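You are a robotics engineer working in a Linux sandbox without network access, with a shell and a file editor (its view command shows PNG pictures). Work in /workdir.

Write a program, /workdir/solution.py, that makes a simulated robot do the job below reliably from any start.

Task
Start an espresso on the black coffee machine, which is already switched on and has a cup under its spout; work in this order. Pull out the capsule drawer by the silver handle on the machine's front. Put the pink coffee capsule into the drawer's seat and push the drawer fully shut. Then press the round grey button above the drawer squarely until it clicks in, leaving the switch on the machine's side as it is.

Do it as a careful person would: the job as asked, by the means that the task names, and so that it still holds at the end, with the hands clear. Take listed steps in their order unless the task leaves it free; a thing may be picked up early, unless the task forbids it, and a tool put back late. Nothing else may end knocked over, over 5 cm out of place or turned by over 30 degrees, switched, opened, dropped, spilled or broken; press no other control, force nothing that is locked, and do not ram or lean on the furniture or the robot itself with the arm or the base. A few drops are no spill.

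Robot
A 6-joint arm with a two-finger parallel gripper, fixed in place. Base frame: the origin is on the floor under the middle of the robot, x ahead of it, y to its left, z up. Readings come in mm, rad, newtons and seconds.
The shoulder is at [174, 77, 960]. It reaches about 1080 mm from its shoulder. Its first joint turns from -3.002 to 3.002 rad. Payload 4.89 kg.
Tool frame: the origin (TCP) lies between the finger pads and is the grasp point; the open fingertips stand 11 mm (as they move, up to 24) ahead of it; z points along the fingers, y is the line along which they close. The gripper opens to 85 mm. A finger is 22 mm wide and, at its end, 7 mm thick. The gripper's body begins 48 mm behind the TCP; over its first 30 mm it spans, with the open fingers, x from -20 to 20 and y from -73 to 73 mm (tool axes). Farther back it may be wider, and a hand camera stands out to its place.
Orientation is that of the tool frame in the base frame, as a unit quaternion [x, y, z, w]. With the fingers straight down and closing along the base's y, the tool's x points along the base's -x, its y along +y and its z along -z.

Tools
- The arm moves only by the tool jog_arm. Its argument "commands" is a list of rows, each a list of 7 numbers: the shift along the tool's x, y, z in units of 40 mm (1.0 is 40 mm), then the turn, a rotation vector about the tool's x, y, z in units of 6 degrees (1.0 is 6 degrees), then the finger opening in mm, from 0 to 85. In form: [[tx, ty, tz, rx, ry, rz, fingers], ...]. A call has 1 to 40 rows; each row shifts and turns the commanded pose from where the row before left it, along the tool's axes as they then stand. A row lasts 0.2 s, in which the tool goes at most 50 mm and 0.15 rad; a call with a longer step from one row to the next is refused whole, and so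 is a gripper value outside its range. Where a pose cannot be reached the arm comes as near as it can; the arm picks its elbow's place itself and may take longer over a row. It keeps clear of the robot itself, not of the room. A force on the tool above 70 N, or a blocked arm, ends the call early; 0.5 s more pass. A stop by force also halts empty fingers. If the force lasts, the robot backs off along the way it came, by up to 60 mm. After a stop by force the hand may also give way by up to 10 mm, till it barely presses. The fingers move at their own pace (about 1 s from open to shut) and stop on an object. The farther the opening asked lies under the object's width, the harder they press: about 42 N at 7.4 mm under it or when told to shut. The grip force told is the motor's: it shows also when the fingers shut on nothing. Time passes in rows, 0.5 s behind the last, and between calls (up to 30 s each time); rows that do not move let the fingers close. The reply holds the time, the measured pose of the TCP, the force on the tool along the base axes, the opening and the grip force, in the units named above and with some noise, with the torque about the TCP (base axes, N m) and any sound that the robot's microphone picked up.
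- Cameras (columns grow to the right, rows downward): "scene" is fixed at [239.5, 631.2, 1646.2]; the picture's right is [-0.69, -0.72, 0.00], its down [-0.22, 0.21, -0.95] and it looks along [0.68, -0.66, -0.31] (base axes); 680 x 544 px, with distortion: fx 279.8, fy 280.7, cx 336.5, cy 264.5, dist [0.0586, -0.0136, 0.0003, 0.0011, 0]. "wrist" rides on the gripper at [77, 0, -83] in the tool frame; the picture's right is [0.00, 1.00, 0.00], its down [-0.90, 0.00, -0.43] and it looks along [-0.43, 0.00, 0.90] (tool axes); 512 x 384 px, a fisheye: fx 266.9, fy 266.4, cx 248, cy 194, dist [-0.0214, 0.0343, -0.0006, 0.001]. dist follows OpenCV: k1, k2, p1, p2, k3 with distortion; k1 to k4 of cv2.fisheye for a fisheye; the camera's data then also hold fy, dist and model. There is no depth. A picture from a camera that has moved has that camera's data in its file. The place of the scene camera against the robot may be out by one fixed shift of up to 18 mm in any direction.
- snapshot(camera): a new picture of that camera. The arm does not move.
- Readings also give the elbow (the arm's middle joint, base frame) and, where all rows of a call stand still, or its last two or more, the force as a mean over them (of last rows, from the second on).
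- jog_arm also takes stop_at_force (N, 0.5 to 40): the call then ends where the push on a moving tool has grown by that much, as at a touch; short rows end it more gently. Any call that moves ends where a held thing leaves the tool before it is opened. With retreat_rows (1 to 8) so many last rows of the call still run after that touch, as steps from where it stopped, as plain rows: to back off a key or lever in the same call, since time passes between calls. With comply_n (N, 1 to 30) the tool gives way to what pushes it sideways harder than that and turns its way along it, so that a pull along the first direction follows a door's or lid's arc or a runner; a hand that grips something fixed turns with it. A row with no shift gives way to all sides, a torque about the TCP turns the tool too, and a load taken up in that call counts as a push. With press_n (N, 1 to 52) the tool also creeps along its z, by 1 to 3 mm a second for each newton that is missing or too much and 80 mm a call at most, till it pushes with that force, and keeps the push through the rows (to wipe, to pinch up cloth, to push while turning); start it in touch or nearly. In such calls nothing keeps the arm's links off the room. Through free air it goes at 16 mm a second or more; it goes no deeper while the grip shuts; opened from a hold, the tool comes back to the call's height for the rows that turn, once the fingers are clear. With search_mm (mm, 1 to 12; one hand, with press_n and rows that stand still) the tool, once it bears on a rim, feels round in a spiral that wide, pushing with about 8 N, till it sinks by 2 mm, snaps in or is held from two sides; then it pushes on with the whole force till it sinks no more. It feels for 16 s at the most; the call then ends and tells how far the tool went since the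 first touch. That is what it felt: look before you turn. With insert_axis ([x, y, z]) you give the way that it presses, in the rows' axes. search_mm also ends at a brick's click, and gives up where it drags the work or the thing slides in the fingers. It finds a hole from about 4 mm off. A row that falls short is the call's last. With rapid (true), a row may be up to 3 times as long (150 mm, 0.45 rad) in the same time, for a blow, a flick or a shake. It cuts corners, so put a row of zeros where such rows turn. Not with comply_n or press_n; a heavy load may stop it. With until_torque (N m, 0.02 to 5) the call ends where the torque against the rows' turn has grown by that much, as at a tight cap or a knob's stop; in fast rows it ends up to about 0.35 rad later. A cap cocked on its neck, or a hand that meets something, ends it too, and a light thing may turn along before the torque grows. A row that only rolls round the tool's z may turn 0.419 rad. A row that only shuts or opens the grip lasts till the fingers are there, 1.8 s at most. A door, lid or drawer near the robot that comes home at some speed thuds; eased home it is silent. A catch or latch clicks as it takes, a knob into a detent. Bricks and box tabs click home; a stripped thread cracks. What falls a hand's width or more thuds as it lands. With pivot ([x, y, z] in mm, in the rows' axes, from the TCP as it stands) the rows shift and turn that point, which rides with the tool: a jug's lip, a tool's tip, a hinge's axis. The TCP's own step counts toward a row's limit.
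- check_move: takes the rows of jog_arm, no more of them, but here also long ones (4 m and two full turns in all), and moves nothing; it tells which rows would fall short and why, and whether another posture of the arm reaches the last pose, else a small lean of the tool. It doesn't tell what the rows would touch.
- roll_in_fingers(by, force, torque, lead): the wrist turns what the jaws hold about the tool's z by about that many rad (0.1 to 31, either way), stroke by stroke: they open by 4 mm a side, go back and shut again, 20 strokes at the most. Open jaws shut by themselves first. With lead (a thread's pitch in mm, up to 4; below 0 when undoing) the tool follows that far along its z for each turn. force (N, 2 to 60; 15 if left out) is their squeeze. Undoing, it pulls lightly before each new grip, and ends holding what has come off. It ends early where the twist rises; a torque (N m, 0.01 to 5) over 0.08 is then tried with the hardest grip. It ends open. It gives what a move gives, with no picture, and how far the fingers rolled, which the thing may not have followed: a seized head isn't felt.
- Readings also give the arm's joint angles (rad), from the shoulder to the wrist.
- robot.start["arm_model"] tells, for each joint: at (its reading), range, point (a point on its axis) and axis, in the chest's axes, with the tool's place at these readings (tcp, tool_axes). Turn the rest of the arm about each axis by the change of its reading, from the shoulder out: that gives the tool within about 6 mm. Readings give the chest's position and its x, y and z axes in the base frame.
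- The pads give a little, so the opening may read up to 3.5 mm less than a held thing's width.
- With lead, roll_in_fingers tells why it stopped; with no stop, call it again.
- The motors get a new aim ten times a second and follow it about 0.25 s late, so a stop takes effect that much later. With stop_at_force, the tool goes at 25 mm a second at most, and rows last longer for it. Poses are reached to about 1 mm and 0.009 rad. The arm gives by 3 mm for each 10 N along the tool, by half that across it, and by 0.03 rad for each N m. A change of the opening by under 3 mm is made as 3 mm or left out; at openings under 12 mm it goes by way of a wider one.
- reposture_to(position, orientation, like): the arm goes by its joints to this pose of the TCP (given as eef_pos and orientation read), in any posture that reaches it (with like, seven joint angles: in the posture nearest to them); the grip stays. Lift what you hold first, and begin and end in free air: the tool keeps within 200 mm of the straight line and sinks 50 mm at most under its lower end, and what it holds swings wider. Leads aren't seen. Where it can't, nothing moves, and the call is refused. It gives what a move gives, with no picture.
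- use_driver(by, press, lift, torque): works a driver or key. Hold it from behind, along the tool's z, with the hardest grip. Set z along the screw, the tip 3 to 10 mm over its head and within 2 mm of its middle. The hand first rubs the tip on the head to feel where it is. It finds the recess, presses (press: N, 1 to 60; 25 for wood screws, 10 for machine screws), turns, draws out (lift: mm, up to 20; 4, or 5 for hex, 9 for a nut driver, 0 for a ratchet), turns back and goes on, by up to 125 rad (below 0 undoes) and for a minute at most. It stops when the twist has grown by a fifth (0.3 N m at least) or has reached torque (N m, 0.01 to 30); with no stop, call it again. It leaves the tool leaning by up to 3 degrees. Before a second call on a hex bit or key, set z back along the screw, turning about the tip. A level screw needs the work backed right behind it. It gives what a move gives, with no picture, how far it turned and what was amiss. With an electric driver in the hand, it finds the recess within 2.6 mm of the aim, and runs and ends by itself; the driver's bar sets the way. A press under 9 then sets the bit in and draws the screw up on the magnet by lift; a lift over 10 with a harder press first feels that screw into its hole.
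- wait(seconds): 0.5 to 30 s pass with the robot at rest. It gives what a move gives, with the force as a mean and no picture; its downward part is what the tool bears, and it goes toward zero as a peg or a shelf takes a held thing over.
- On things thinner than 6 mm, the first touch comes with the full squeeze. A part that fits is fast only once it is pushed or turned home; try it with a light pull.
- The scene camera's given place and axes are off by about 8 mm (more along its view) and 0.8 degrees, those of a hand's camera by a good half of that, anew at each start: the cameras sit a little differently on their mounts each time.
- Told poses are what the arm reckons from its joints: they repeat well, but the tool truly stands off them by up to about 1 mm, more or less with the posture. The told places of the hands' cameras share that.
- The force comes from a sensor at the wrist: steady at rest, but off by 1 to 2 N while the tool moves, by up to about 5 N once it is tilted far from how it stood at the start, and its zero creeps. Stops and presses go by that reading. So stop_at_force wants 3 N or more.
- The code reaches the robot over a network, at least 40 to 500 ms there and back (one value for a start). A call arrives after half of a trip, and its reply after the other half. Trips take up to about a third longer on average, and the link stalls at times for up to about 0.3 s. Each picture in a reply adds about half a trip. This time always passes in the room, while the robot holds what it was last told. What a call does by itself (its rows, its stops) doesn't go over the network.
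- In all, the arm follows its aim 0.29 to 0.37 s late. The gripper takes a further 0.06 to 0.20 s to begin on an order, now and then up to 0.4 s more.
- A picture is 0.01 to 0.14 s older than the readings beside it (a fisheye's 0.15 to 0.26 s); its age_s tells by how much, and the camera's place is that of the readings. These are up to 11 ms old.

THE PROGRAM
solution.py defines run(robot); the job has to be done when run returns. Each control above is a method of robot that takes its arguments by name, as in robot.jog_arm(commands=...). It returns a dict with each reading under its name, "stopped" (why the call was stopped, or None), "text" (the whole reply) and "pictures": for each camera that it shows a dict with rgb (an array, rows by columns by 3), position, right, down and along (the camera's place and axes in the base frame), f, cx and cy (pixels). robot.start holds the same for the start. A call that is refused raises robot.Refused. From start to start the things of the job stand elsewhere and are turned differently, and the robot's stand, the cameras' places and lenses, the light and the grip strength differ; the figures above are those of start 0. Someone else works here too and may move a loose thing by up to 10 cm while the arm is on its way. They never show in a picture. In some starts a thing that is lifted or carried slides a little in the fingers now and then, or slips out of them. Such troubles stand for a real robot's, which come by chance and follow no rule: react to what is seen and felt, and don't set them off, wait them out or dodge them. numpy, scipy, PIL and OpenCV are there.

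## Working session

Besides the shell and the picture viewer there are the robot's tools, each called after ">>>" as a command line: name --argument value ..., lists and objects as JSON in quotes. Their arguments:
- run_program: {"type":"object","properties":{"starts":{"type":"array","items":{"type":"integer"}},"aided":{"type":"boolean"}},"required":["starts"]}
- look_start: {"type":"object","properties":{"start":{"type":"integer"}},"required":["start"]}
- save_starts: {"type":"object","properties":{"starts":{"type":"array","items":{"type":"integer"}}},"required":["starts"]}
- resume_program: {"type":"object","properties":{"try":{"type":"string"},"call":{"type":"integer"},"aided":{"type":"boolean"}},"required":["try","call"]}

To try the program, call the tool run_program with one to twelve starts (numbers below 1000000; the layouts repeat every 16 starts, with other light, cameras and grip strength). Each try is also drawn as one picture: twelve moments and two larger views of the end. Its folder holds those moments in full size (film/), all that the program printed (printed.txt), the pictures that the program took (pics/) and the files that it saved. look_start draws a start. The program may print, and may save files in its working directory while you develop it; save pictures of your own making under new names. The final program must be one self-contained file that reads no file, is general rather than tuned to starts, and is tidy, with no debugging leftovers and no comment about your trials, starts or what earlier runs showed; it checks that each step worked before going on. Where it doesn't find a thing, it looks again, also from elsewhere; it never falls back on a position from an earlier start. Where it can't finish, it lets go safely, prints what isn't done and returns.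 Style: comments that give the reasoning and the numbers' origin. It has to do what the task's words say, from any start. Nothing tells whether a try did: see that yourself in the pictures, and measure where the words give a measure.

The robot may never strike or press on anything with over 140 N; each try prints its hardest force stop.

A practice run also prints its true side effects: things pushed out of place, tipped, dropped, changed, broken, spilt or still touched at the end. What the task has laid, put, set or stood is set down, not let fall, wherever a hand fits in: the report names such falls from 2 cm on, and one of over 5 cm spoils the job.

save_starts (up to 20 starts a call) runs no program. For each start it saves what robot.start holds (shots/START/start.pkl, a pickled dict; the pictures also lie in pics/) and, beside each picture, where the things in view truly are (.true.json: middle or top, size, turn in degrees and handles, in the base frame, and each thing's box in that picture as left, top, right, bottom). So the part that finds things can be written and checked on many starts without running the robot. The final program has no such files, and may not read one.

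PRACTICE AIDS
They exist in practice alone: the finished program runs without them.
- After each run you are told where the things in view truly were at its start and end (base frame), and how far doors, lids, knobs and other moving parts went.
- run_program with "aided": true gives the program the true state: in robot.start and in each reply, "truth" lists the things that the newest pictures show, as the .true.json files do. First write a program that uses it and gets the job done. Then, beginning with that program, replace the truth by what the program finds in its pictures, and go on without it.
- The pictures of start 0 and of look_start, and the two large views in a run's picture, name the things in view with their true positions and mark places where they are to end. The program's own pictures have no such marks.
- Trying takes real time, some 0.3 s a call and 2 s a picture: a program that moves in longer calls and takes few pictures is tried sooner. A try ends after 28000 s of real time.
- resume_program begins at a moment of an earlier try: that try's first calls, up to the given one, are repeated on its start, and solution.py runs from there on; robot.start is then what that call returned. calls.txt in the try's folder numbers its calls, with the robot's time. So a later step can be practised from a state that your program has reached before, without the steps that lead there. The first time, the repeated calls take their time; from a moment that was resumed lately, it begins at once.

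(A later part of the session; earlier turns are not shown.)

View /workdir/pics/m_scene0.png

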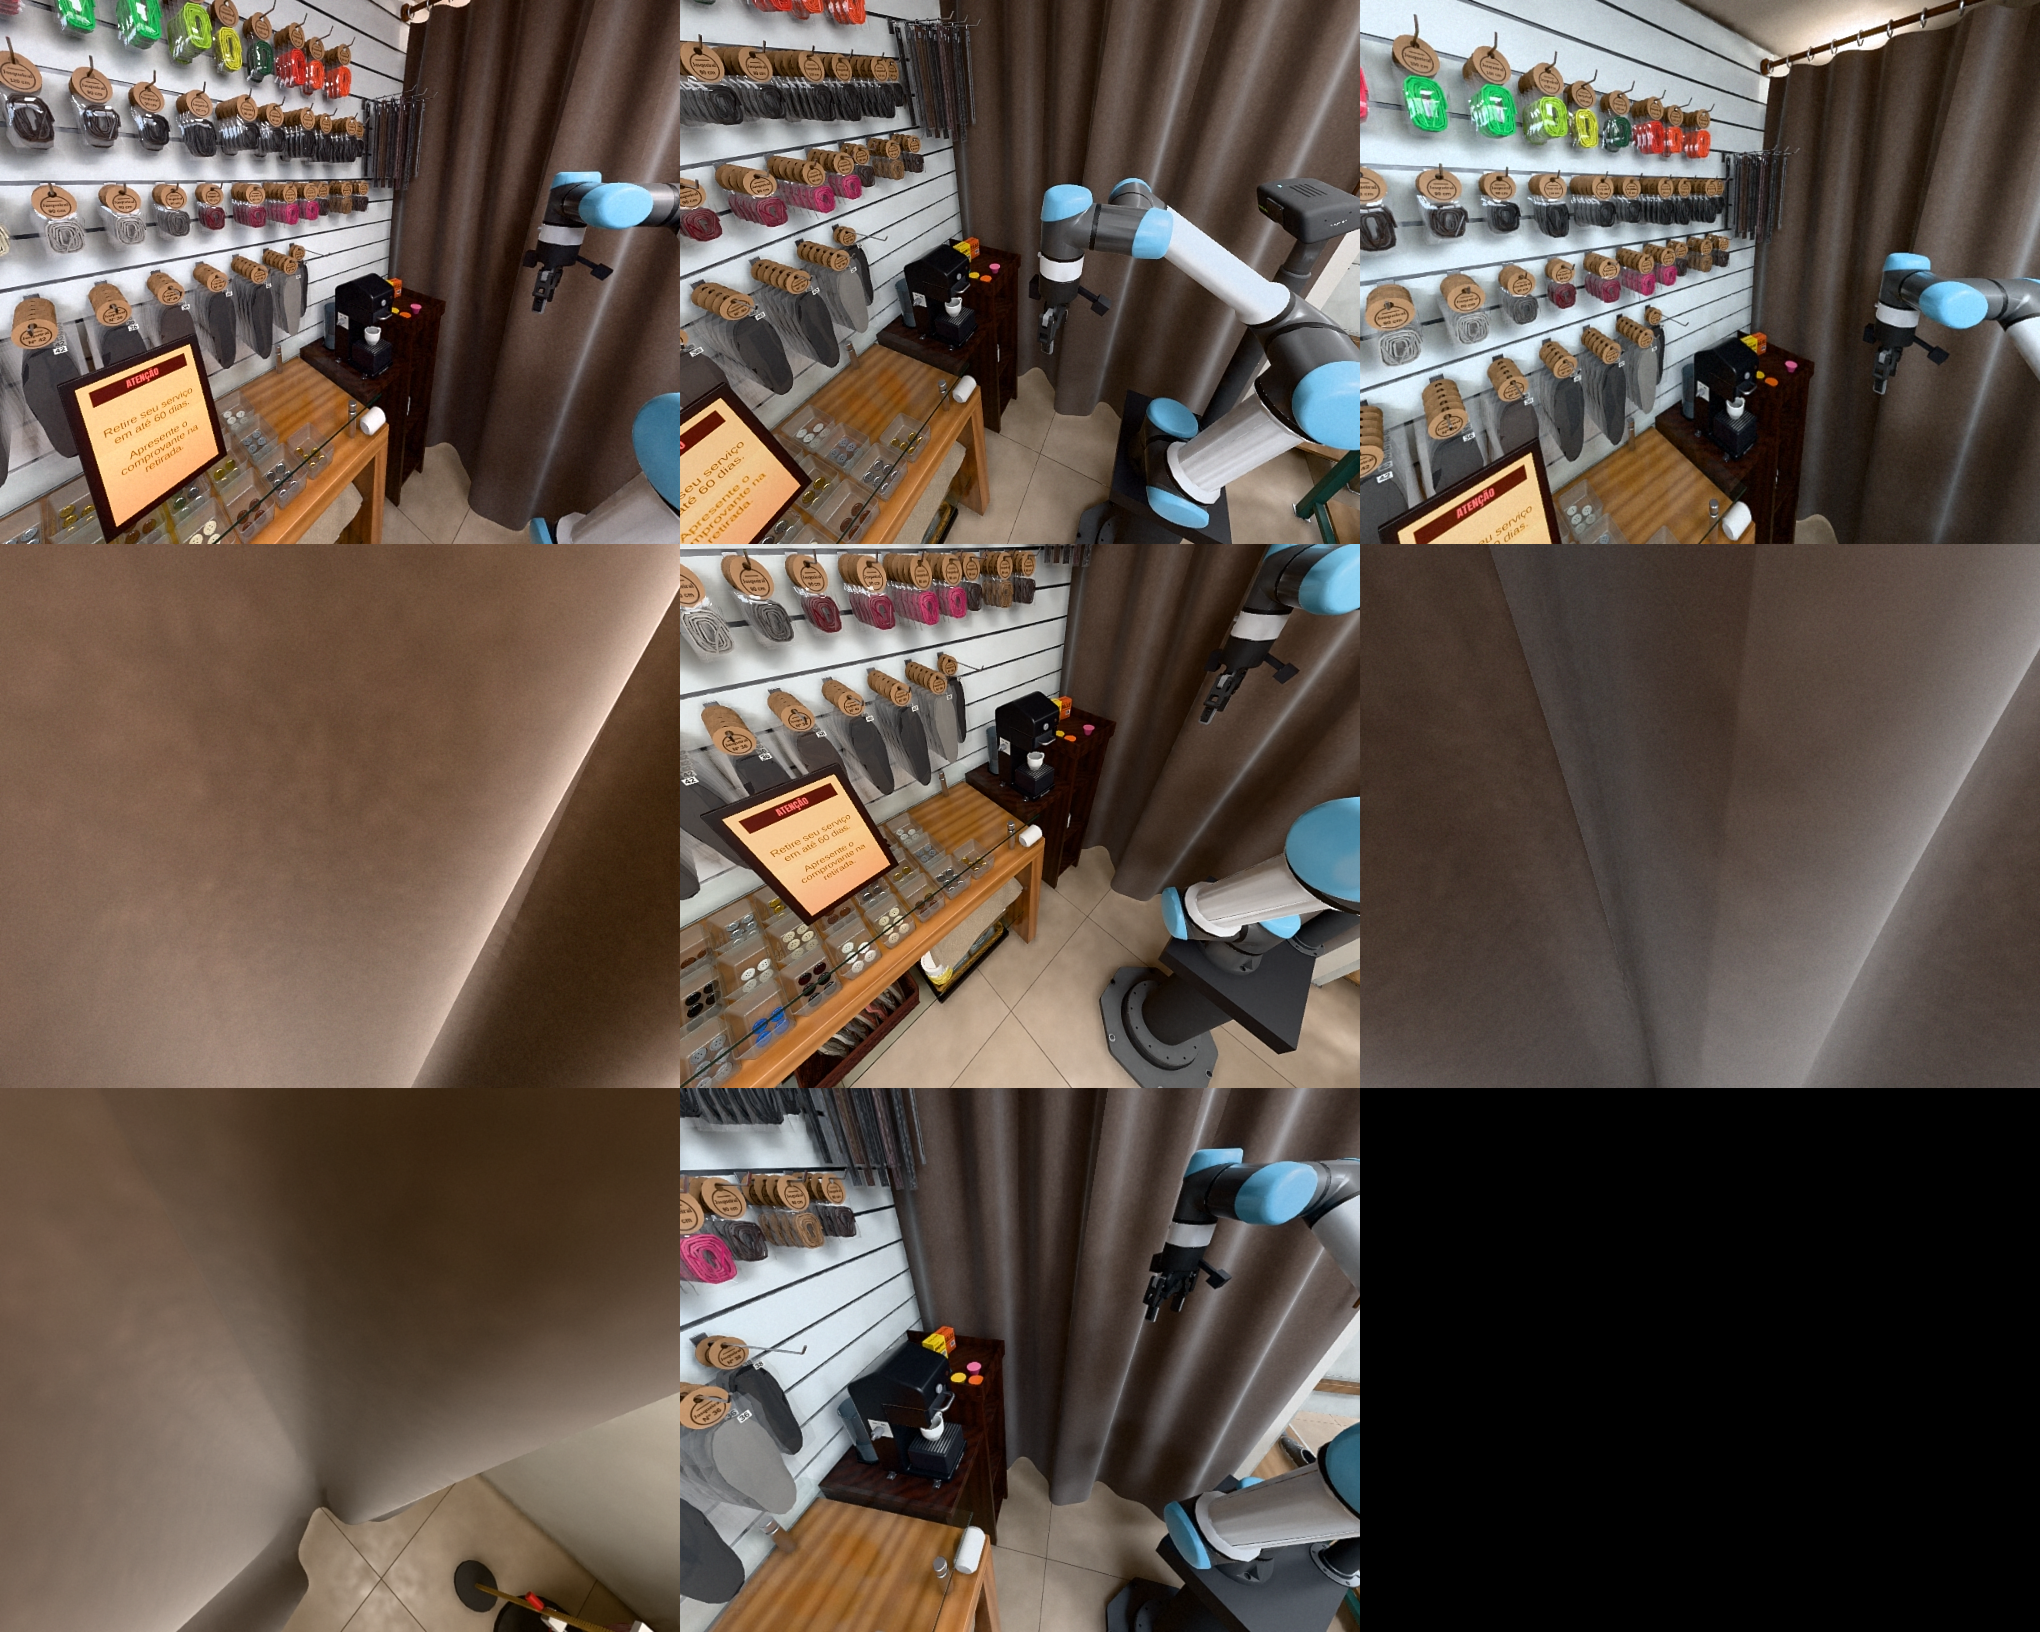

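View /workdir/pics/m_wrist.png

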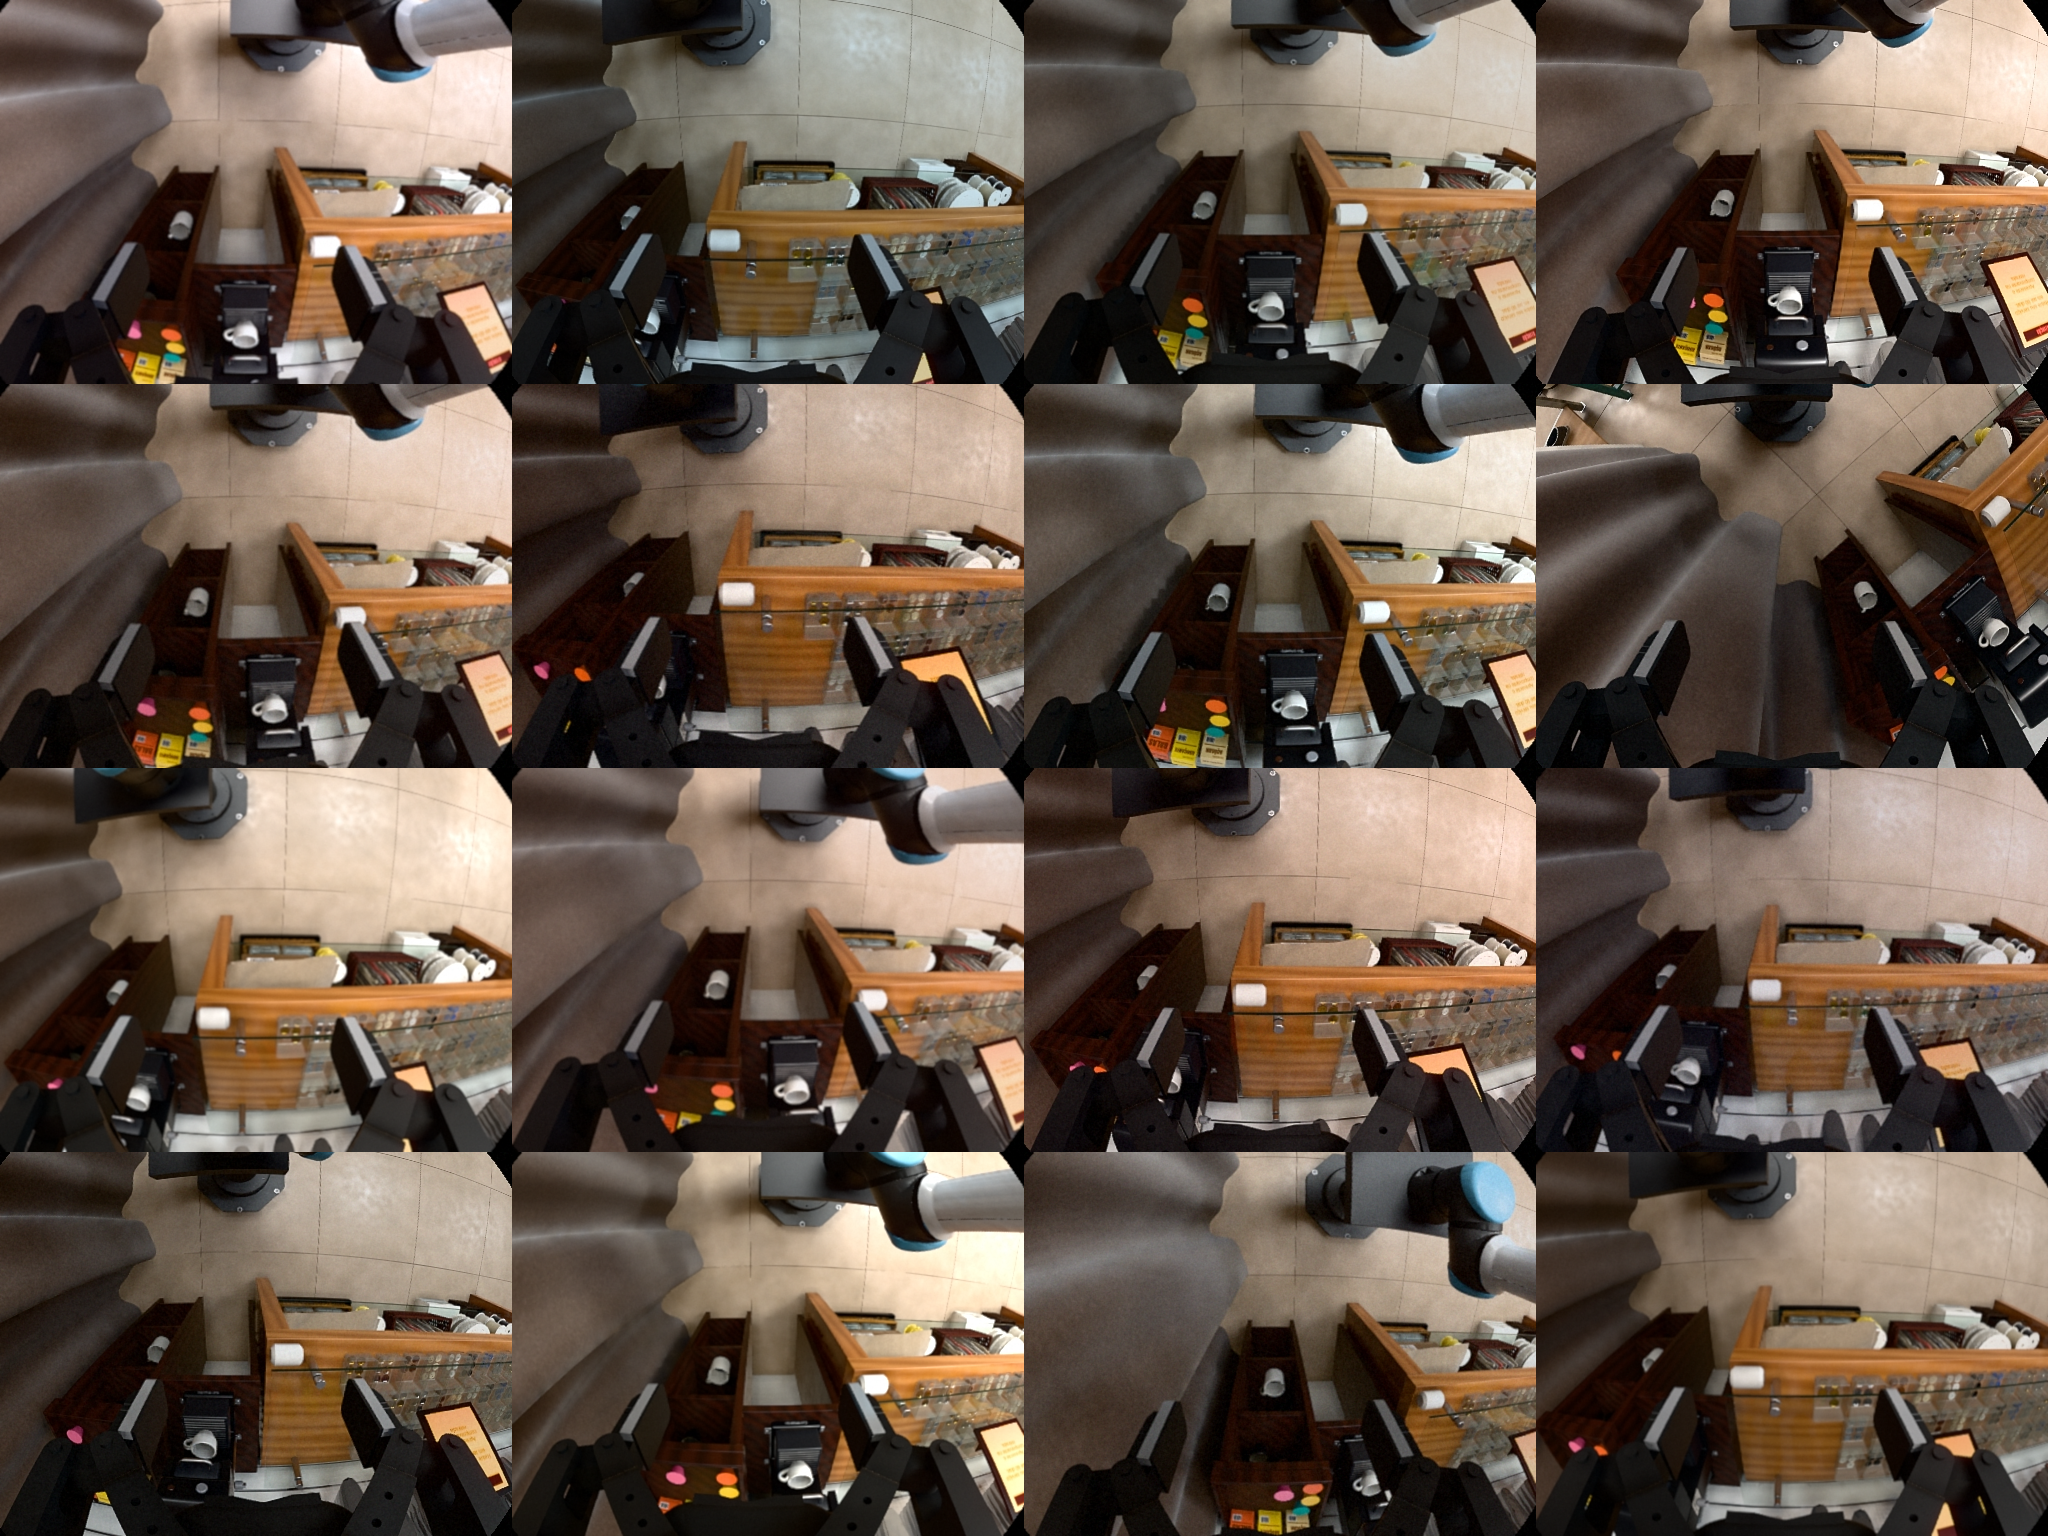

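```bash
mkdir -p /workdir/dev; cd /workdir/dev; cat > lib0.py <<'E'
import numpy as np, cv2, pickle
from scipy.spatial.transform import Rotation as Rot

def unit(v):
    v=np.asarray(v,float); return v/np.linalg.norm(v)
def frame(z,x):
    z=unit(z); x=np.asarray(x,float); x=unit(x-z*(x@z)); return np.column_stack([x,np.cross(z,x),z])
class Arm:
    def __init__(s,robot):
        s.r=robot; s.last=robot.start; s.grip=85.; s.log=[]
    @property
    def p(s): return np.array(s.last['eef_pos'],float)
    @property
    def R(s): return Rot.from_quat(s.last['orientation']).as_matrix()
    def rows(s,p,R,step=40.,turn=0.13,p0=None,R0=None):
        p0=s.p if p0 is None else p0; R0=s.R if R0 is None else R0
        rv=Rot.from_matrix(R0.T@R).as_rotvec()
        n=max(1,int(np.ceil(max(np.linalg.norm(p-p0)/step,np.linalg.norm(rv)/turn))))
        out=[];Rk=R0
        for k in range(n):
            out.append([*(Rk.T@(p-p0)/n/40),*(np.degrees(rv)/n/6),s.grip])
            Rk=Rk@Rot.from_rotvec(rv/n).as_matrix()
        return [[float(x) for x in r] for r in out]
    def jog(s,rows,**kw):
        s.last=s.r.jog_arm(commands=rows,**kw); return s.last
    def move(s,p,R=None,grip=None,step=40.,turn=0.13,hold=0,**kw):
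        if grip is not None: s.grip=float(grip)
        p=np.asarray(p,float); R=s.R if R is None else R
        rows=s.rows(p,R,step,turn)+[[0,0,0,0,0,0,s.grip]]*hold
        for i in range(0,len(rows),40):
            s.jog(rows[i:i+40],**kw)
            if s.last['stopped']: break
        print('move',p.round(1),'->',s.p,'err',np.round(np.degrees(Rot.from_matrix(s.R.T@R).magnitude()),2),'F',s.last['ft_force'],'w',s.last['gripper_width'],'q',s.last['joint angles'],s.last['stopped'],list(s.last['pictures']) if s.last.get('pictures') else '')
        return s.last
    def setgrip(s,w,n=1):
        s.grip=float(w); s.jog([[0,0,0,0,0,0,s.grip]]*n); print('grip',w,s.last['gripper_width'],s.last['grip_force'],s.last['ft_force'])
    def snap(s,name=None,cam='wrist'):
        r=s.r.snapshot(camera=cam)
        pic=dict(r['pictures'][cam]); pic['tcp']=s.p; pic['R']=s.R; pic['truth']=r.get('truth'); pic['name']=name; pic['w']=s.last['gripper_width']
        s.log.append(pic); pickle.dump(s.log,open('log.pkl','wb'))
        return pic
def truth(robot):
    t=robot.start['truth']
    return t
E
cat > e1.py <<'E'
def run(robot):
    a=Arm(robot)
    print(robot.start['truth'])
    H=np.array([776,-175,1125.]); 
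    def tilt(t): 
        t=np.radians(t); return frame([np.sin(t),0,-np.cos(t)],[-np.cos(t),0,-np.sin(t)])
    r=a.move([450,-175,1340],tilt(40)); print(r['text']); print(r.keys())
    a.snap('a')
    r=robot.snapshot(camera='wrist'); print(r['text'],r.keys())
    a.move([620,-175,1270],tilt(30)); a.snap('b')
    a.move([690,-175,1230],tilt(40)); a.snap('c')
    a.move([700,-175,1250],tilt(10)); a.snap('d')
    a.move([750,-400,1200],tilt(0)); a.snap('e')
    a.move([620,-175,1270],tilt(30))
    a.move([640,-175,1150],frame([1,0,0],[0,1,0])); a.snap('f')
    a.move([710,-175,1140],frame([1,0,0],[0,1,0])); a.snap('g')
    a.move([640,-175,1250],frame([1,0,-0.6],[0,1,0])); a.snap('h')
E
cat lib0.py e1.py > ../solution.py
```

```text
(no output)
```

>>> run_program --starts '[0]' --aided true

```text
start 0: the program ran to its end; ended at 21 s after 18 calls; force stops 0; side effects: none; picture: runs/003_start0/film.png
truly, at the start (base frame, mm): capsule drawer middle [847.0, -175.0, 1118.0], slid to 0.0 (shut 0.0, open 110.0); coffee capsule middle [817.0, -456.0, 1040.0], turned -157.0 degrees; capsule seat top [854.0, -175.0, 1105.0], turned -90.0 degrees; brew button middle [787.0, -155.0, 1185.0], slid to -0.0 (shut 0.0, open 4.0)
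truly, at the end (base frame, mm): capsule drawer middle [847.0, -175.0, 1118.0], slid to 0.0 (shut 0.0, open 110.0); coffee capsule middle [817.0, -456.0, 1040.0], turned -157.0 degrees; brew button middle [787.0, -155.0, 1185.0], slid to -0.0 (shut 0.0, open 4.0); espresso cup middle [845.0, -186.0, 1008.0], turned -90.0 degrees; coffee capsule middle [806.0, -350.0, 1040.0], turned -90.0 degrees; coffee capsule middle [866.0, -350.0, 1040.0], turned -90.0 degrees; coffee machine switch middle [940.0, -92.0, 1070.0], turned to 70.0 degrees (shut 0.0, open 70.0); coffee capsule middle [924.0, -370.0, 1040.0], turned -90.0 degrees; roll of interfacing tape middle [674.0, 30.0, 867.0], turned -90.0 degrees; sugar box middle [994.0, -380.0, 1067.0], turned -100.0 degrees
truly, parts that move: capsule drawer slides from 0 (shut) to 110 (open) mm: 0 at the start, 0 to 0 on the way, 0 at the end; brew button slides from 0 (shut) to 4 (open) mm: -0 at the start, -0 to -0 on the way, -0 at the end; coffee machine switch turns from 0 (shut) to 70 (open) degrees: 70 at the start, 70 to 70 on the way, 70 at the end
, 'shut_open': [0.0, 110.0]}, {'name': 'coffee capsule', 'centre': [817.0, -456.0, 1040.0], 'size': [46.0, 44.0, 31.0], 'yaw': -157.0, 'tilt': 0, 'foot_top_z': [1025.0, 1056.0]}, {'name': 'capsule seat', 'top': [854.0, -175.0, 1105.0], 'size': [80.0, 80.0], 'yaw': -90.0}, {'name': 'brew button', 'centre': [787.0, -155.0, 1185.0], 'handles': [[783.0, -155.0, 1185.0]], 'moves': 'slides', 'axis': [1.0, 0.0, 0.0], 'now': -0.0, 'shut_open': [0.0, 4.0]}]
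move [ 450. -175. 1340.] -> [ 450.  -174.6 1340.2] err 0.34 F [-1.5, -1.6, -0.4] w 85.2 q [-1.114, -0.471, 0.0, 1.639, 1.517, 0.96, -1.004] None 
time_s: 1.9
eef_pos: [450.0, -174.6, 1340.2]
orientation: [-0.002, 0.94, 0.001, 0.34]
ft_force: [-1.5, -1.6, -0.4]
torque: [0.18, -0.19, 0.05]
gripper_width: 85.2
grip_force: 0.1
joint angles: [-1.114, -0.471, 0.0, 1.639, 1.517, 0.96, -1.004]
elbow: [-19.0, 176.1, 1339.1]
joints allow a turn about the tool's z of: [4.014, -1.92]
chest position: [0.1, 0.0, 960.0]
chest axes: [[1.0, 0.0, 0.0], [0.0, 1.0, -0.0001], [0.0, 0.0001, 1.0]]
dict_keys(['stopped', 'text', 'time_s', 'eef_pos', 'orientation', 'ft_force', 'torque', 'gripper_width', 'grip_force', 'joint angles', 'elbow', "joints allow a turn about the tool's z of", 'chest position', 'chest axes', 'truth', 'pictures'])
taken dict_keys(['stopped', 'text', 'taken', 'truth', 'pictures'])
move [ 620. -175. 1270.] -> [ 620.7 -175.2 1270.2] err 0.15 F [-0.6, -0.6, 0.4] w 85.2 q [-0.665, -0.059, 0.0, 1.491, 1.857, 1.26, -0.597] None 
move [ 690. -175. 1230.] -> [ 690.  -176.  1230.3] err 0.27 F [-1.2, -1.7, 0.0] w 85.2 q [-0.625, 0.031, 0.0, 1.606, 2.236, 1.183, -0.503] None 
move [ 700. -175. 1250.] -> [ 699.7 -174.6 1250.5] err 0.27 F [-0.4, -0.2, -0.5] w 85.2 q [-0.501, 0.316, 0.0, 0.974, 1.445, 1.487, -0.494] None 
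move [ 750. -400. 1200.] -> [ 741.2 -367.5 1206.3] err 1.49 F [0.0, 0.2, 0.2] w 85.2 q [-0.674, 0.918, 0.0, 0.031, 0.97, 1.553, -0.674] None 
move [ 620. -175. 1270.] -> [ 620.2 -173.4 1270.1] err 0.12 F [-1.1, -1.4, 0.5] w 85.2 q [-0.663, -0.061, 0.0, 1.494, 1.859, 1.258, -0.593] None 
move [ 640. -175. 1150.] -> [ 640.2 -175.7 1149.8] err 0.28 F [-2.6, -3.7, 0.3] w 85.2 q [-0.838, 0.297, 0.0, 2.213, 4.075, 0.737, 1.567] None 
move [ 710. -175. 1140.] -> [ 710.1 -174.6 1139.3] err 0.36 F [-2.6, -4.1, 0.9] w 85.2 q [-0.712, 0.435, 0.0, 2.035, 4.04, 0.859, 1.576] None 
move [ 640. -175. 1250.] -> [ 639.8 -174.7 1250.4] err 0.8 F [-1.9, -3.0, 0.2] w 85.2 q [-0.773, -0.138, 0.0, 1.923, 2.663, 0.925, 1.096] None
```

```bash
cd /workdir; ls -R runs/003_start0 | head -60; cat runs/003_start0/calls.txt | cut -c1-200 | head; cat > dev/mont.py <<'E'
import sys,pickle,numpy as np,cv2
run=sys.argv[1]; names=sys.argv[2].split(',') if len(sys.argv)>2 and sys.argv[2]!='all' else None
sc=float(sys.argv[3]) if len(sys.argv)>3 else 1; nc=int(sys.argv[4]) if len(sys.argv)>4 else 2
g=float(sys.argv[5]) if len(sys.argv)>5 else 0.65
L=pickle.load(open(f'/workdir/runs/{run}/log.pkl','rb'))
ims=[]
for p in L:
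    if names and p['name'] not in names: continue
    im=(255*(p['rgb']/255.)**g).astype(np.uint8)
    im=cv2.resize(im,None,fx=sc,fy=sc,interpolation=cv2.INTER_CUBIC)
    cv2.putText(im,str(p['name']),(5,20),0,0.7,(0,255,0),2); ims.append(im)
while len(ims)%nc: ims.append(ims[0]*0)
a=np.vstack([np.hstack(ims[i:i+nc]) for i in range(0,len(ims),nc)])
cv2.imwrite('/workdir/pics/m.png',a[...,::-1])
E
python3 dev/mont.py 003_start0 all 1.3 3
```

```text
runs/003_start0:
calls.txt
film
film.png
log.pkl
pics
printed.txt
solution.py

runs/003_start0/film:
00_0s.png
01_0s.png
02_6s.png
03_6s.png
04_6s.png
05_13s.png
06_13s.png
07_18s.png
08_18s.png
09_18s.png
10_21s.png
11_21s.png

runs/003_start0/pics:
000_scene.json
000_scene.png
000_wrist.json
000_wrist.png
002_wrist.json
002_wrist.png
003_wrist.json
003_wrist.png
005_wrist.json
005_wrist.png
008_wrist.json
008_wrist.png
010_wrist.json
010_wrist.png
012_wrist.json
012_wrist.png
016_wrist.json
016_wrist.png
019_wrist.json
019_wrist.png
021_wrist.json
021_wrist.png
1 1.9 s jog_arm
2 2.1 s snapshot
3 2.4 s snapshot
4 4.3 s jog_arm
5 4.5 s snapshot
6 6.0 s jog_arm
7 6.2 s snapshot
8 8.1 s jog_arm
9 8.3 s snapshot
10 10.6 s jog_arm
```

View /workdir/pics/m.png

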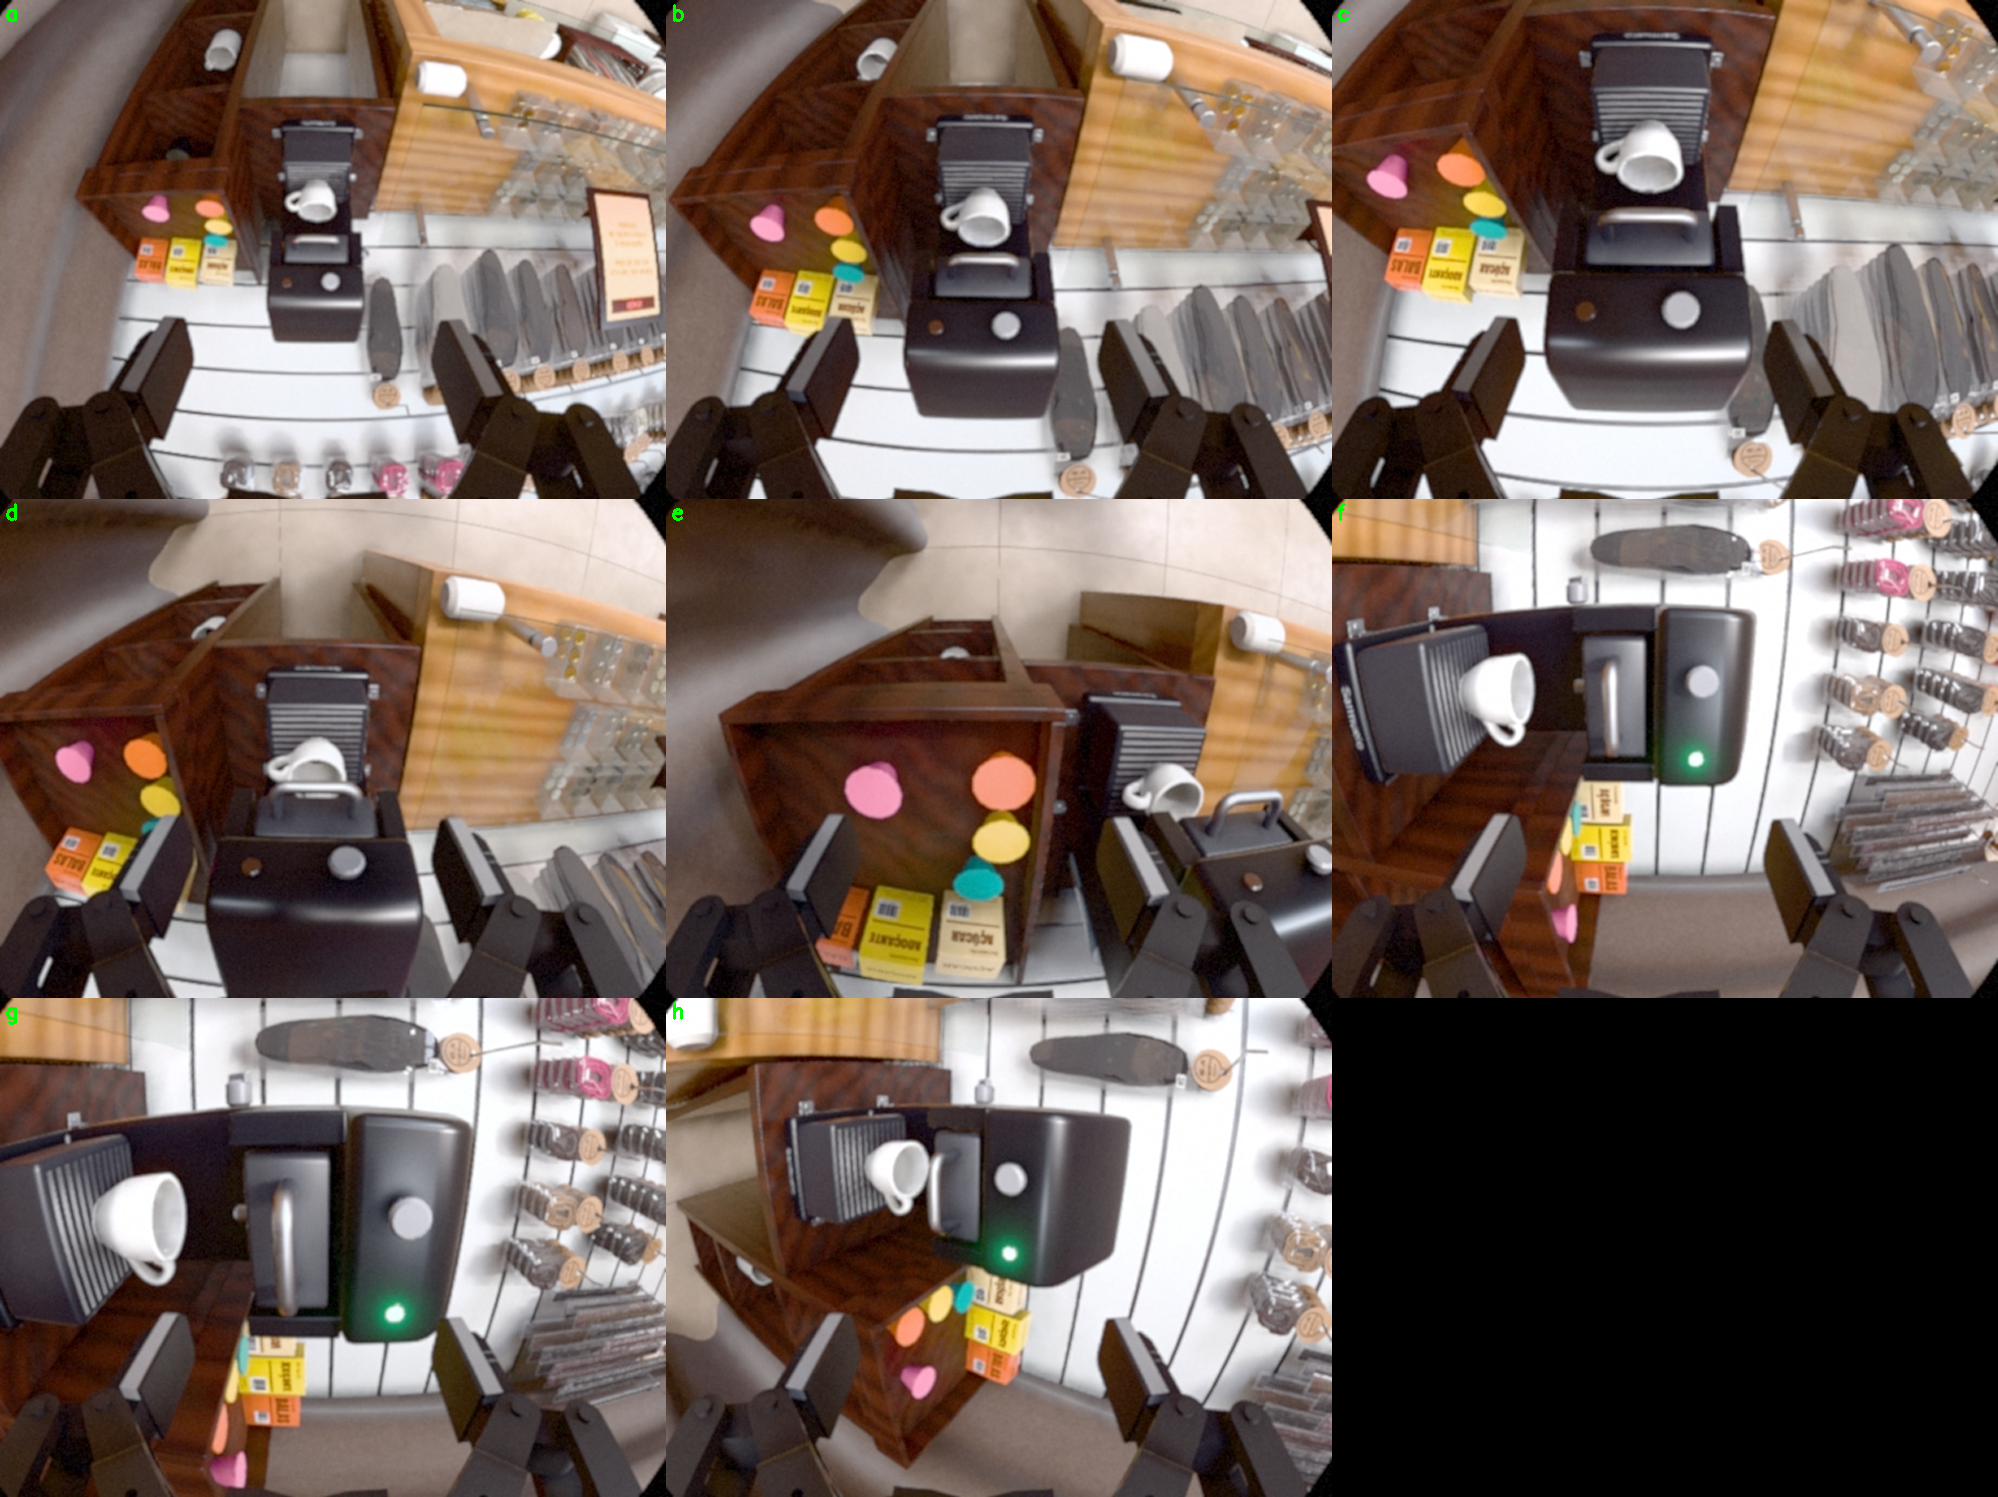

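```bash
cd /workdir/dev; cat > e2.py <<'E'
def run(robot):
    a=Arm(robot)
    def tilt(t): 
        t=np.radians(t); return frame([np.sin(t),0,-np.cos(t)],[-np.cos(t),0,-np.sin(t)])
    a.move([500,-175,1300],tilt(40))
    F=frame([1,0,0],[0,1,0])
    a.move([640,-175,1150],F,grip=40); 
    a.move([730,-175,1125],F,hold=2); a.snap('a')
    a.move([766,-175,1125],F,step=10,stop_at_force=8,hold=2); a.snap('b')
    a.setgrip(0); a.snap('c')
    for k in range(6):
        r=a.move(a.p+[-20,0,0],F,step=10,stop_at_force=30,hold=3); print(r['text'].split('\n')[-3:],[t['now'] for t in r['truth'] if 'drawer' in t['name']])
        if r['stopped']: break
    a.snap('d')
    a.setgrip(40); a.move(a.p+[-50,0,0]); a.snap('e')
    a.move([600,-175,1250],tilt(40),grip=85); a.snap('f')
    a.move([700,-175,1230],tilt(15)); a.snap('g')
    a.move([740,-175,1180],tilt(0)); a.snap('h')
    a.move([720,-175,1170],tilt(20)); p=a.snap('i'); print(p['truth'])
    a.move([680,-175,1200],frame([0.5,0,-0.85],[0,1,0])); a.snap('j')
    a.move([680,-175,1200],frame([0.5,0,-0.85],[0,-1,0])); a.snap('k')
E
cat lib0.py e2.py > ../solution.py
```

```text
(no output)
```

>>> run_program --starts '[0]' --aided true

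```text
start 0: the program ran to its end; ended at 48 s after 30 calls; force stops 0; side effects: none; picture: runs/004_start0/film.png
truly, at the start (base frame, mm): capsule drawer middle [847.0, -175.0, 1118.0], slid to 0.0 (shut 0.0, open 110.0); coffee capsule middle [817.0, -456.0, 1040.0], turned -157.0 degrees; capsule seat top [854.0, -175.0, 1105.0], turned -90.0 degrees; brew button middle [787.0, -155.0, 1185.0], slid to -0.0 (shut 0.0, open 4.0)
truly, at the end (base frame, mm): capsule drawer middle [737.0, -175.0, 1118.0], slid to 110.0 (shut 0.0, open 110.0); coffee capsule middle [817.0, -456.0, 1040.0], turned -157.0 degrees; capsule seat top [744.0, -175.0, 1105.0], turned -90.0 degrees; brew button middle [787.0, -155.0, 1185.0], slid to -0.0 (shut 0.0, open 4.0); espresso cup middle [845.0, -186.0, 1008.0], turned -90.0 degrees; coffee capsule middle [806.0, -350.0, 1040.0], turned -90.0 degrees; coffee capsule middle [866.0, -350.0, 1040.0], turned -90.0 degrees; coffee machine switch middle [940.0, -92.0, 1070.0], turned to 70.0 degrees (shut 0.0, open 70.0); coffee capsule middle [924.0, -370.0, 1040.0], turned -90.0 degrees; roll of interfacing tape middle [674.0, 30.0, 867.0], turned -90.0 degrees; sugar box middle [994.0, -380.0, 1067.0], turned -100.0 degrees; pack of insoles middle [995.0, 99.0, 1209.0], turned -88.0 degrees; pack of insoles middle [1022.0, 99.0, 1209.0], turned -95.0 degrees; sweetener box middle [994.0, -458.0, 1073.0], turned -100.0 degrees
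truly, parts that move: capsule drawer slides from 0 (shut) to 110 (open) mm: 0 at the start, 0 to 110 on the way, 110 at the end; brew button slides from 0 (shut) to 4 (open) mm: -0 at the start, -0 to -0 on the way, -0 at the end; coffee machine switch turns from 0 (shut) to 70 (open) degrees: 70 at the start, 70 to 70 on the way, 70 at the end
-157.0, 'tilt': 0, 'foot_top_z': [1025.0, 1056.0]}, {'name': 'capsule seat', 'top': [744.0, -175.0, 1105.0], 'size': [80.0, 80.0], 'yaw': -90.0}, {'name': 'brew button', 'centre': [787.0, -155.0, 1185.0], 'handles': [[783.0, -155.0, 1185.0]], 'moves': 'slides', 'axis': [1.0, 0.0, 0.0], 'now': -0.0, 'shut_open': [0.0, 4.0]}, {'name': 'espresso cup', 'centre': [845.0, -186.0, 1008.0], 'size': [84.0, 60.0, 56.0], 'yaw': -90.0, 'tilt': 0, 'foot_top_z': [980.0, 1036.0], 'handles': [[845.0, -225.0, 1017.0]]}, {'name': 'coffee capsule', 'centre': [806.0, -350.0, 1040.0], 'size': [46.0, 44.0, 31.0], 'yaw': -90.0, 'tilt': 0, 'foot_top_z': [1025.0, 1056.0]}, {'name': 'coffee machine switch', 'centre': [940.0, -92.0, 1070.0], 'handles': [[940.0, -88.0, 1070.0]], 'moves': 'turns', 'axis': [0.0, -1.0, 0.0], 'pivot': [940.0, -105.0, 1070.0], 'now': 70.0, 'shut_open': [0.0, 70.0]}, {'name': 'coffee capsule', 'centre': [866.0, -350.0, 1040.0], 'size': [46.0, 44.0, 31.0], 'yaw': -90.0, 'tilt': 0, 'foot_top_z': [1025.0, 1056.0]}, {'name': 'coffee capsule', 'centre': [924.0, -370.0, 1040.0], 'size': [46.0, 44.0, 31.0], 'yaw': -90.0, 'tilt': 0, 'foot_top_z': [1025.0, 1056.0]}, {'name': 'sugar box', 'centre': [994.0, -380.0, 1067.0], 'size': [65.0, 45.0, 85.0], 'yaw': -100.0, 'tilt': 0, 'foot_top_z': [1025.0, 1110.0]}, {'name': 'roll of interfacing tape', 'centre': [674.0, 30.0, 867.0], 'size': [80.0, 48.0, 54.0], 'yaw': -90.0, 'tilt': 0, 'foot_top_z':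 [840.0, 894.0]}, {'name': 'pack of insoles', 'centre': [995.0, 99.0, 1209.0], 'size': [92.0, 10.0, 309.0], 'yaw': -88.0, 'tilt': 0, 'foot_top_z': [1054.0, 1363.0]}, {'name': 'water tank', 'centre': [1060.0, -175.0, 967.0], 'size': [104.0, 101.0, 190.0], 'yaw': -90.0, 'tilt': 0, 'foot_top_z': [872.0, 1062.0]}, {'name': 'sweetener box', 'centre': [994.0, -458.0, 1073.0], 'size': [65.0, 45.0, 97.0], 'yaw': -100.0, 'tilt': 0, 'foot_top_z': [1025.0, 1122.0]}, {'name': 'pack of insoles', 'centre': [1022.0, 99.0, 1209.0], 'size': [92.0, 10.0, 309.0], 'yaw': -95.0, 'tilt': 0, 'foot_top_z': [1054.0, 1363.0]}, {'name': 'pack of insoles', 'centre': [1103.0, -19.0, 1203.0], 'size': [92.0, 10.0, 321.0], 'yaw': -90.0, 'tilt': 0, 'foot_top_z': [1042.0, 1363.0]}]
move [ 680. -175. 1200.] -> [ 679.8 -175.2 1199.6] err 0.33 F [-1.5, -1.8, 0.0] w 84.8 q [-0.597, 0.065, 0.0, 1.559, 2.08, 1.281, 1.045] None 
move [ 680. -175. 1200.] -> [ 679.5 -176.2 1200.3] err 64.09 F [-1.1, -1.7, 0.1] w 84.8 q [-0.599, 0.068, 0.0, 1.55, 2.065, 1.279, 3.06] None
```

```bash
cd /workdir; cut -c1-220 runs/004_start0/printed.txt; python3 dev/mont.py 004_start0 b,c,e,f,g,h,i,j 1.3 3 0.6
```

```text
move [ 500. -175. 1300.] -> [ 499.3 -174.4 1299.8] err 0.2 F [-1.5, -1.9, 0.4] w 85.2 q [-0.965, -0.401, 0.0, 1.737, 1.778, 1.014, -0.84] None 
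move [ 640. -175. 1150.] -> [ 641.5 -176.  1150.5] err 0.34 F [-2.8, -3.6, 1.0] w 40.4 q [-0.834, 0.302, 0.0, 2.208, 4.084, 0.742, 1.574] None 
move [ 730. -175. 1125.] -> [ 729.9 -174.9 1124.7] err 0.36 F [-2.7, -3.5, 0.2] w 40.4 q [-0.684, 0.497, 0.0, 1.984, 4.054, 0.881, 1.573] None 
move [ 766. -175. 1125.] -> [ 765.7 -174.9 1125. ] err 0.16 F [-2.7, -3.7, 0.5] w 40.4 q [-0.634, 0.55, 0.0, 1.883, 4.007, 0.939, 1.571] None 
grip 0 9.6 41.5 [-2.5, -3.9, 3.0]
move [ 745.8 -175.  1125.7] -> [ 747.  -174.9 1125.7] err 0.19 F [1.0, -4.7, 4.6] w 9.6 q [-0.658, 0.522, 0.0, 1.937, 4.033, 0.915, 1.574] None 
["joints allow a turn about the tool's z of: [1.396, -4.538]", 'chest position: [0.1, -0.1, 960.0]', 'chest axes: [[1.0, 0.0, 0.0], [0.0, 1.0, 0.0], [0.0, 0.0, 1.0]]'] [18.9]
move [ 727.  -174.9 1125.7] -> [ 726.7 -174.8 1125.6] err 0.1 F [-0.5, -3.5, 5.4] w 9.6 q [-0.686, 0.489, 0.0, 1.995, 4.056, 0.887, 1.574] None 
["joints allow a turn about the tool's z of: [1.396, -4.538]", 'chest position: [0.1, -0.1, 960.0]', 'chest axes: [[1.0, 0.0, 0.0], [0.0, 1.0, 0.0], [0.0, 0.0, 1.0]]'] [39.1]
move [ 706.7 -174.8 1125.6] -> [ 707.  -174.9 1125.8] err 0.1 F [0.2, -3.3, 4.5] w 9.6 q [-0.716, 0.459, 0.0, 2.049, 4.081, 0.857, 1.574] None 
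["joints allow a turn about the tool's z of: [1.396, -4.538]", 'chest position: [0.1, -0.1, 960.0]', 'chest axes: [[1.0, 0.0, 0.0], [0.0, 1.0, 0.0], [0.0, 0.0, 1.0]]'] [58.9]
move [ 687.  -174.9 1125.8] -> [ 686.8 -174.8 1125.7] err 0.16 F [-0.4, -3.6, 2.0] w 9.6 q [-0.749, 0.426, 0.0, 2.105, 4.102, 0.824, 1.573] None 
["joints allow a turn about the tool's z of: [1.396, -4.538]", 'chest position: [0.2, -0.1, 960.0]', 'chest axes: [[1.0, 0.0, -0.0001], [0.0, 1.0, 0.0], [0.0001, 0.0, 1.0]]'] [79.2]
move [ 666.8 -174.8 1125.7] -> [ 667.1 -174.8 1125.6] err 0.0 F [0.2, -2.7, 3.0] w 9.6 q [-0.785, 0.398, 0.0, 2.155, 4.124, 0.784, 1.571] None 
["joints allow a turn about the tool's z of: [1.396, -4.538]", 'chest position: [0.1, -0.1, 960.0]', 'chest axes: [[1.0, 0.0, 0.0], [0.0, 1.0, 0.0], [0.0, 0.0, 1.0]]'] [98.8]
move [ 647.1 -174.8 1125.6] -> [ 655.5 -174.9 1125.5] err 0.16 F [27.2, -4.5, 5.9] w 9.6 q [-0.81, 0.379, 0.0, 2.187, 4.136, 0.757, 1.571] None 
["joints allow a turn about the tool's z of: [1.396, -4.538]", 'chest position: [0.8, -0.1, 960.1]', 'chest axes: [[1.0, 0.0, -0.0009], [0.0, 1.0, 0.0], [0.0009, 0.0, 1.0]]'] [110.0]
grip 40 39.6 0.1 [-2.2, -3.7, 0.6]
move [ 605.5 -175.  1125.5] -> [ 595.9 -174.9 1125.5] err 0.16 F [-2.6, -3.8, 0.8] w 39.6 q [-0.941, 0.291, 0.0, 2.335, 4.198, 0.625, 1.571] None 
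move [ 600. -175. 1250.] -> [ 600.7 -174.7 1249.7] err 0.32 F [-1.1, -2.3, -0.2] w 84.8 q [-0.747, -0.178, 0.0, 1.735, 2.105, 1.121, -0.621] None 
move [ 700. -175. 1230.] -> [ 700.  -175.5 1230.6] err 0.13 F [-0.6, -0.4, 0.0] w 84.8 q [-0.518, 0.251, 0.0, 1.14, 1.618, 1.445, -0.503] None 
move [ 740. -175. 1180.] -> [ 739.7 -174.6 1179.4] err 0.28 F [0.2, 0.3, 0.5] w 84.8 q [-0.445, 0.508, 0.0, 0.831, 1.34, 1.567, -0.443] None 
move [ 720. -175. 1170.] -> [ 720.2 -175.5 1170.1] err 0.22 F [-0.8, -0.8, 0.1] w 84.8 q [-0.518, 0.243, 0.0, 1.339, 1.885, 1.401, -0.492] None 
[{'name': 'capsule drawer', 'centre': [737.0, -175.0, 1118.0], 'handles': [[666.0, -175.0, 1125.0]], 'moves': 'slides', 'axis': [-1.0, 0.0, 0.0], 'now': 110.0, 'shut_open': [0.0, 110.0]}, {'name': 'coffee capsule', 'cent
move [ 680. -175. 1200.] -> [ 679.8 -175.2 1199.6] err 0.33 F [-1.5, -1.8, 0.0] w 84.8 q [-0.597, 0.065, 0.0, 1.559, 2.08, 1.281, 1.045] None 
move [ 680. -175. 1200.] -> [ 679.5 -176.2 1200.3] err 64.09 F [-1.1, -1.7, 0.1] w 84.8 q [-0.599, 0.068, 0.0, 1.55, 2.065, 1.279, 3.06] None 
```

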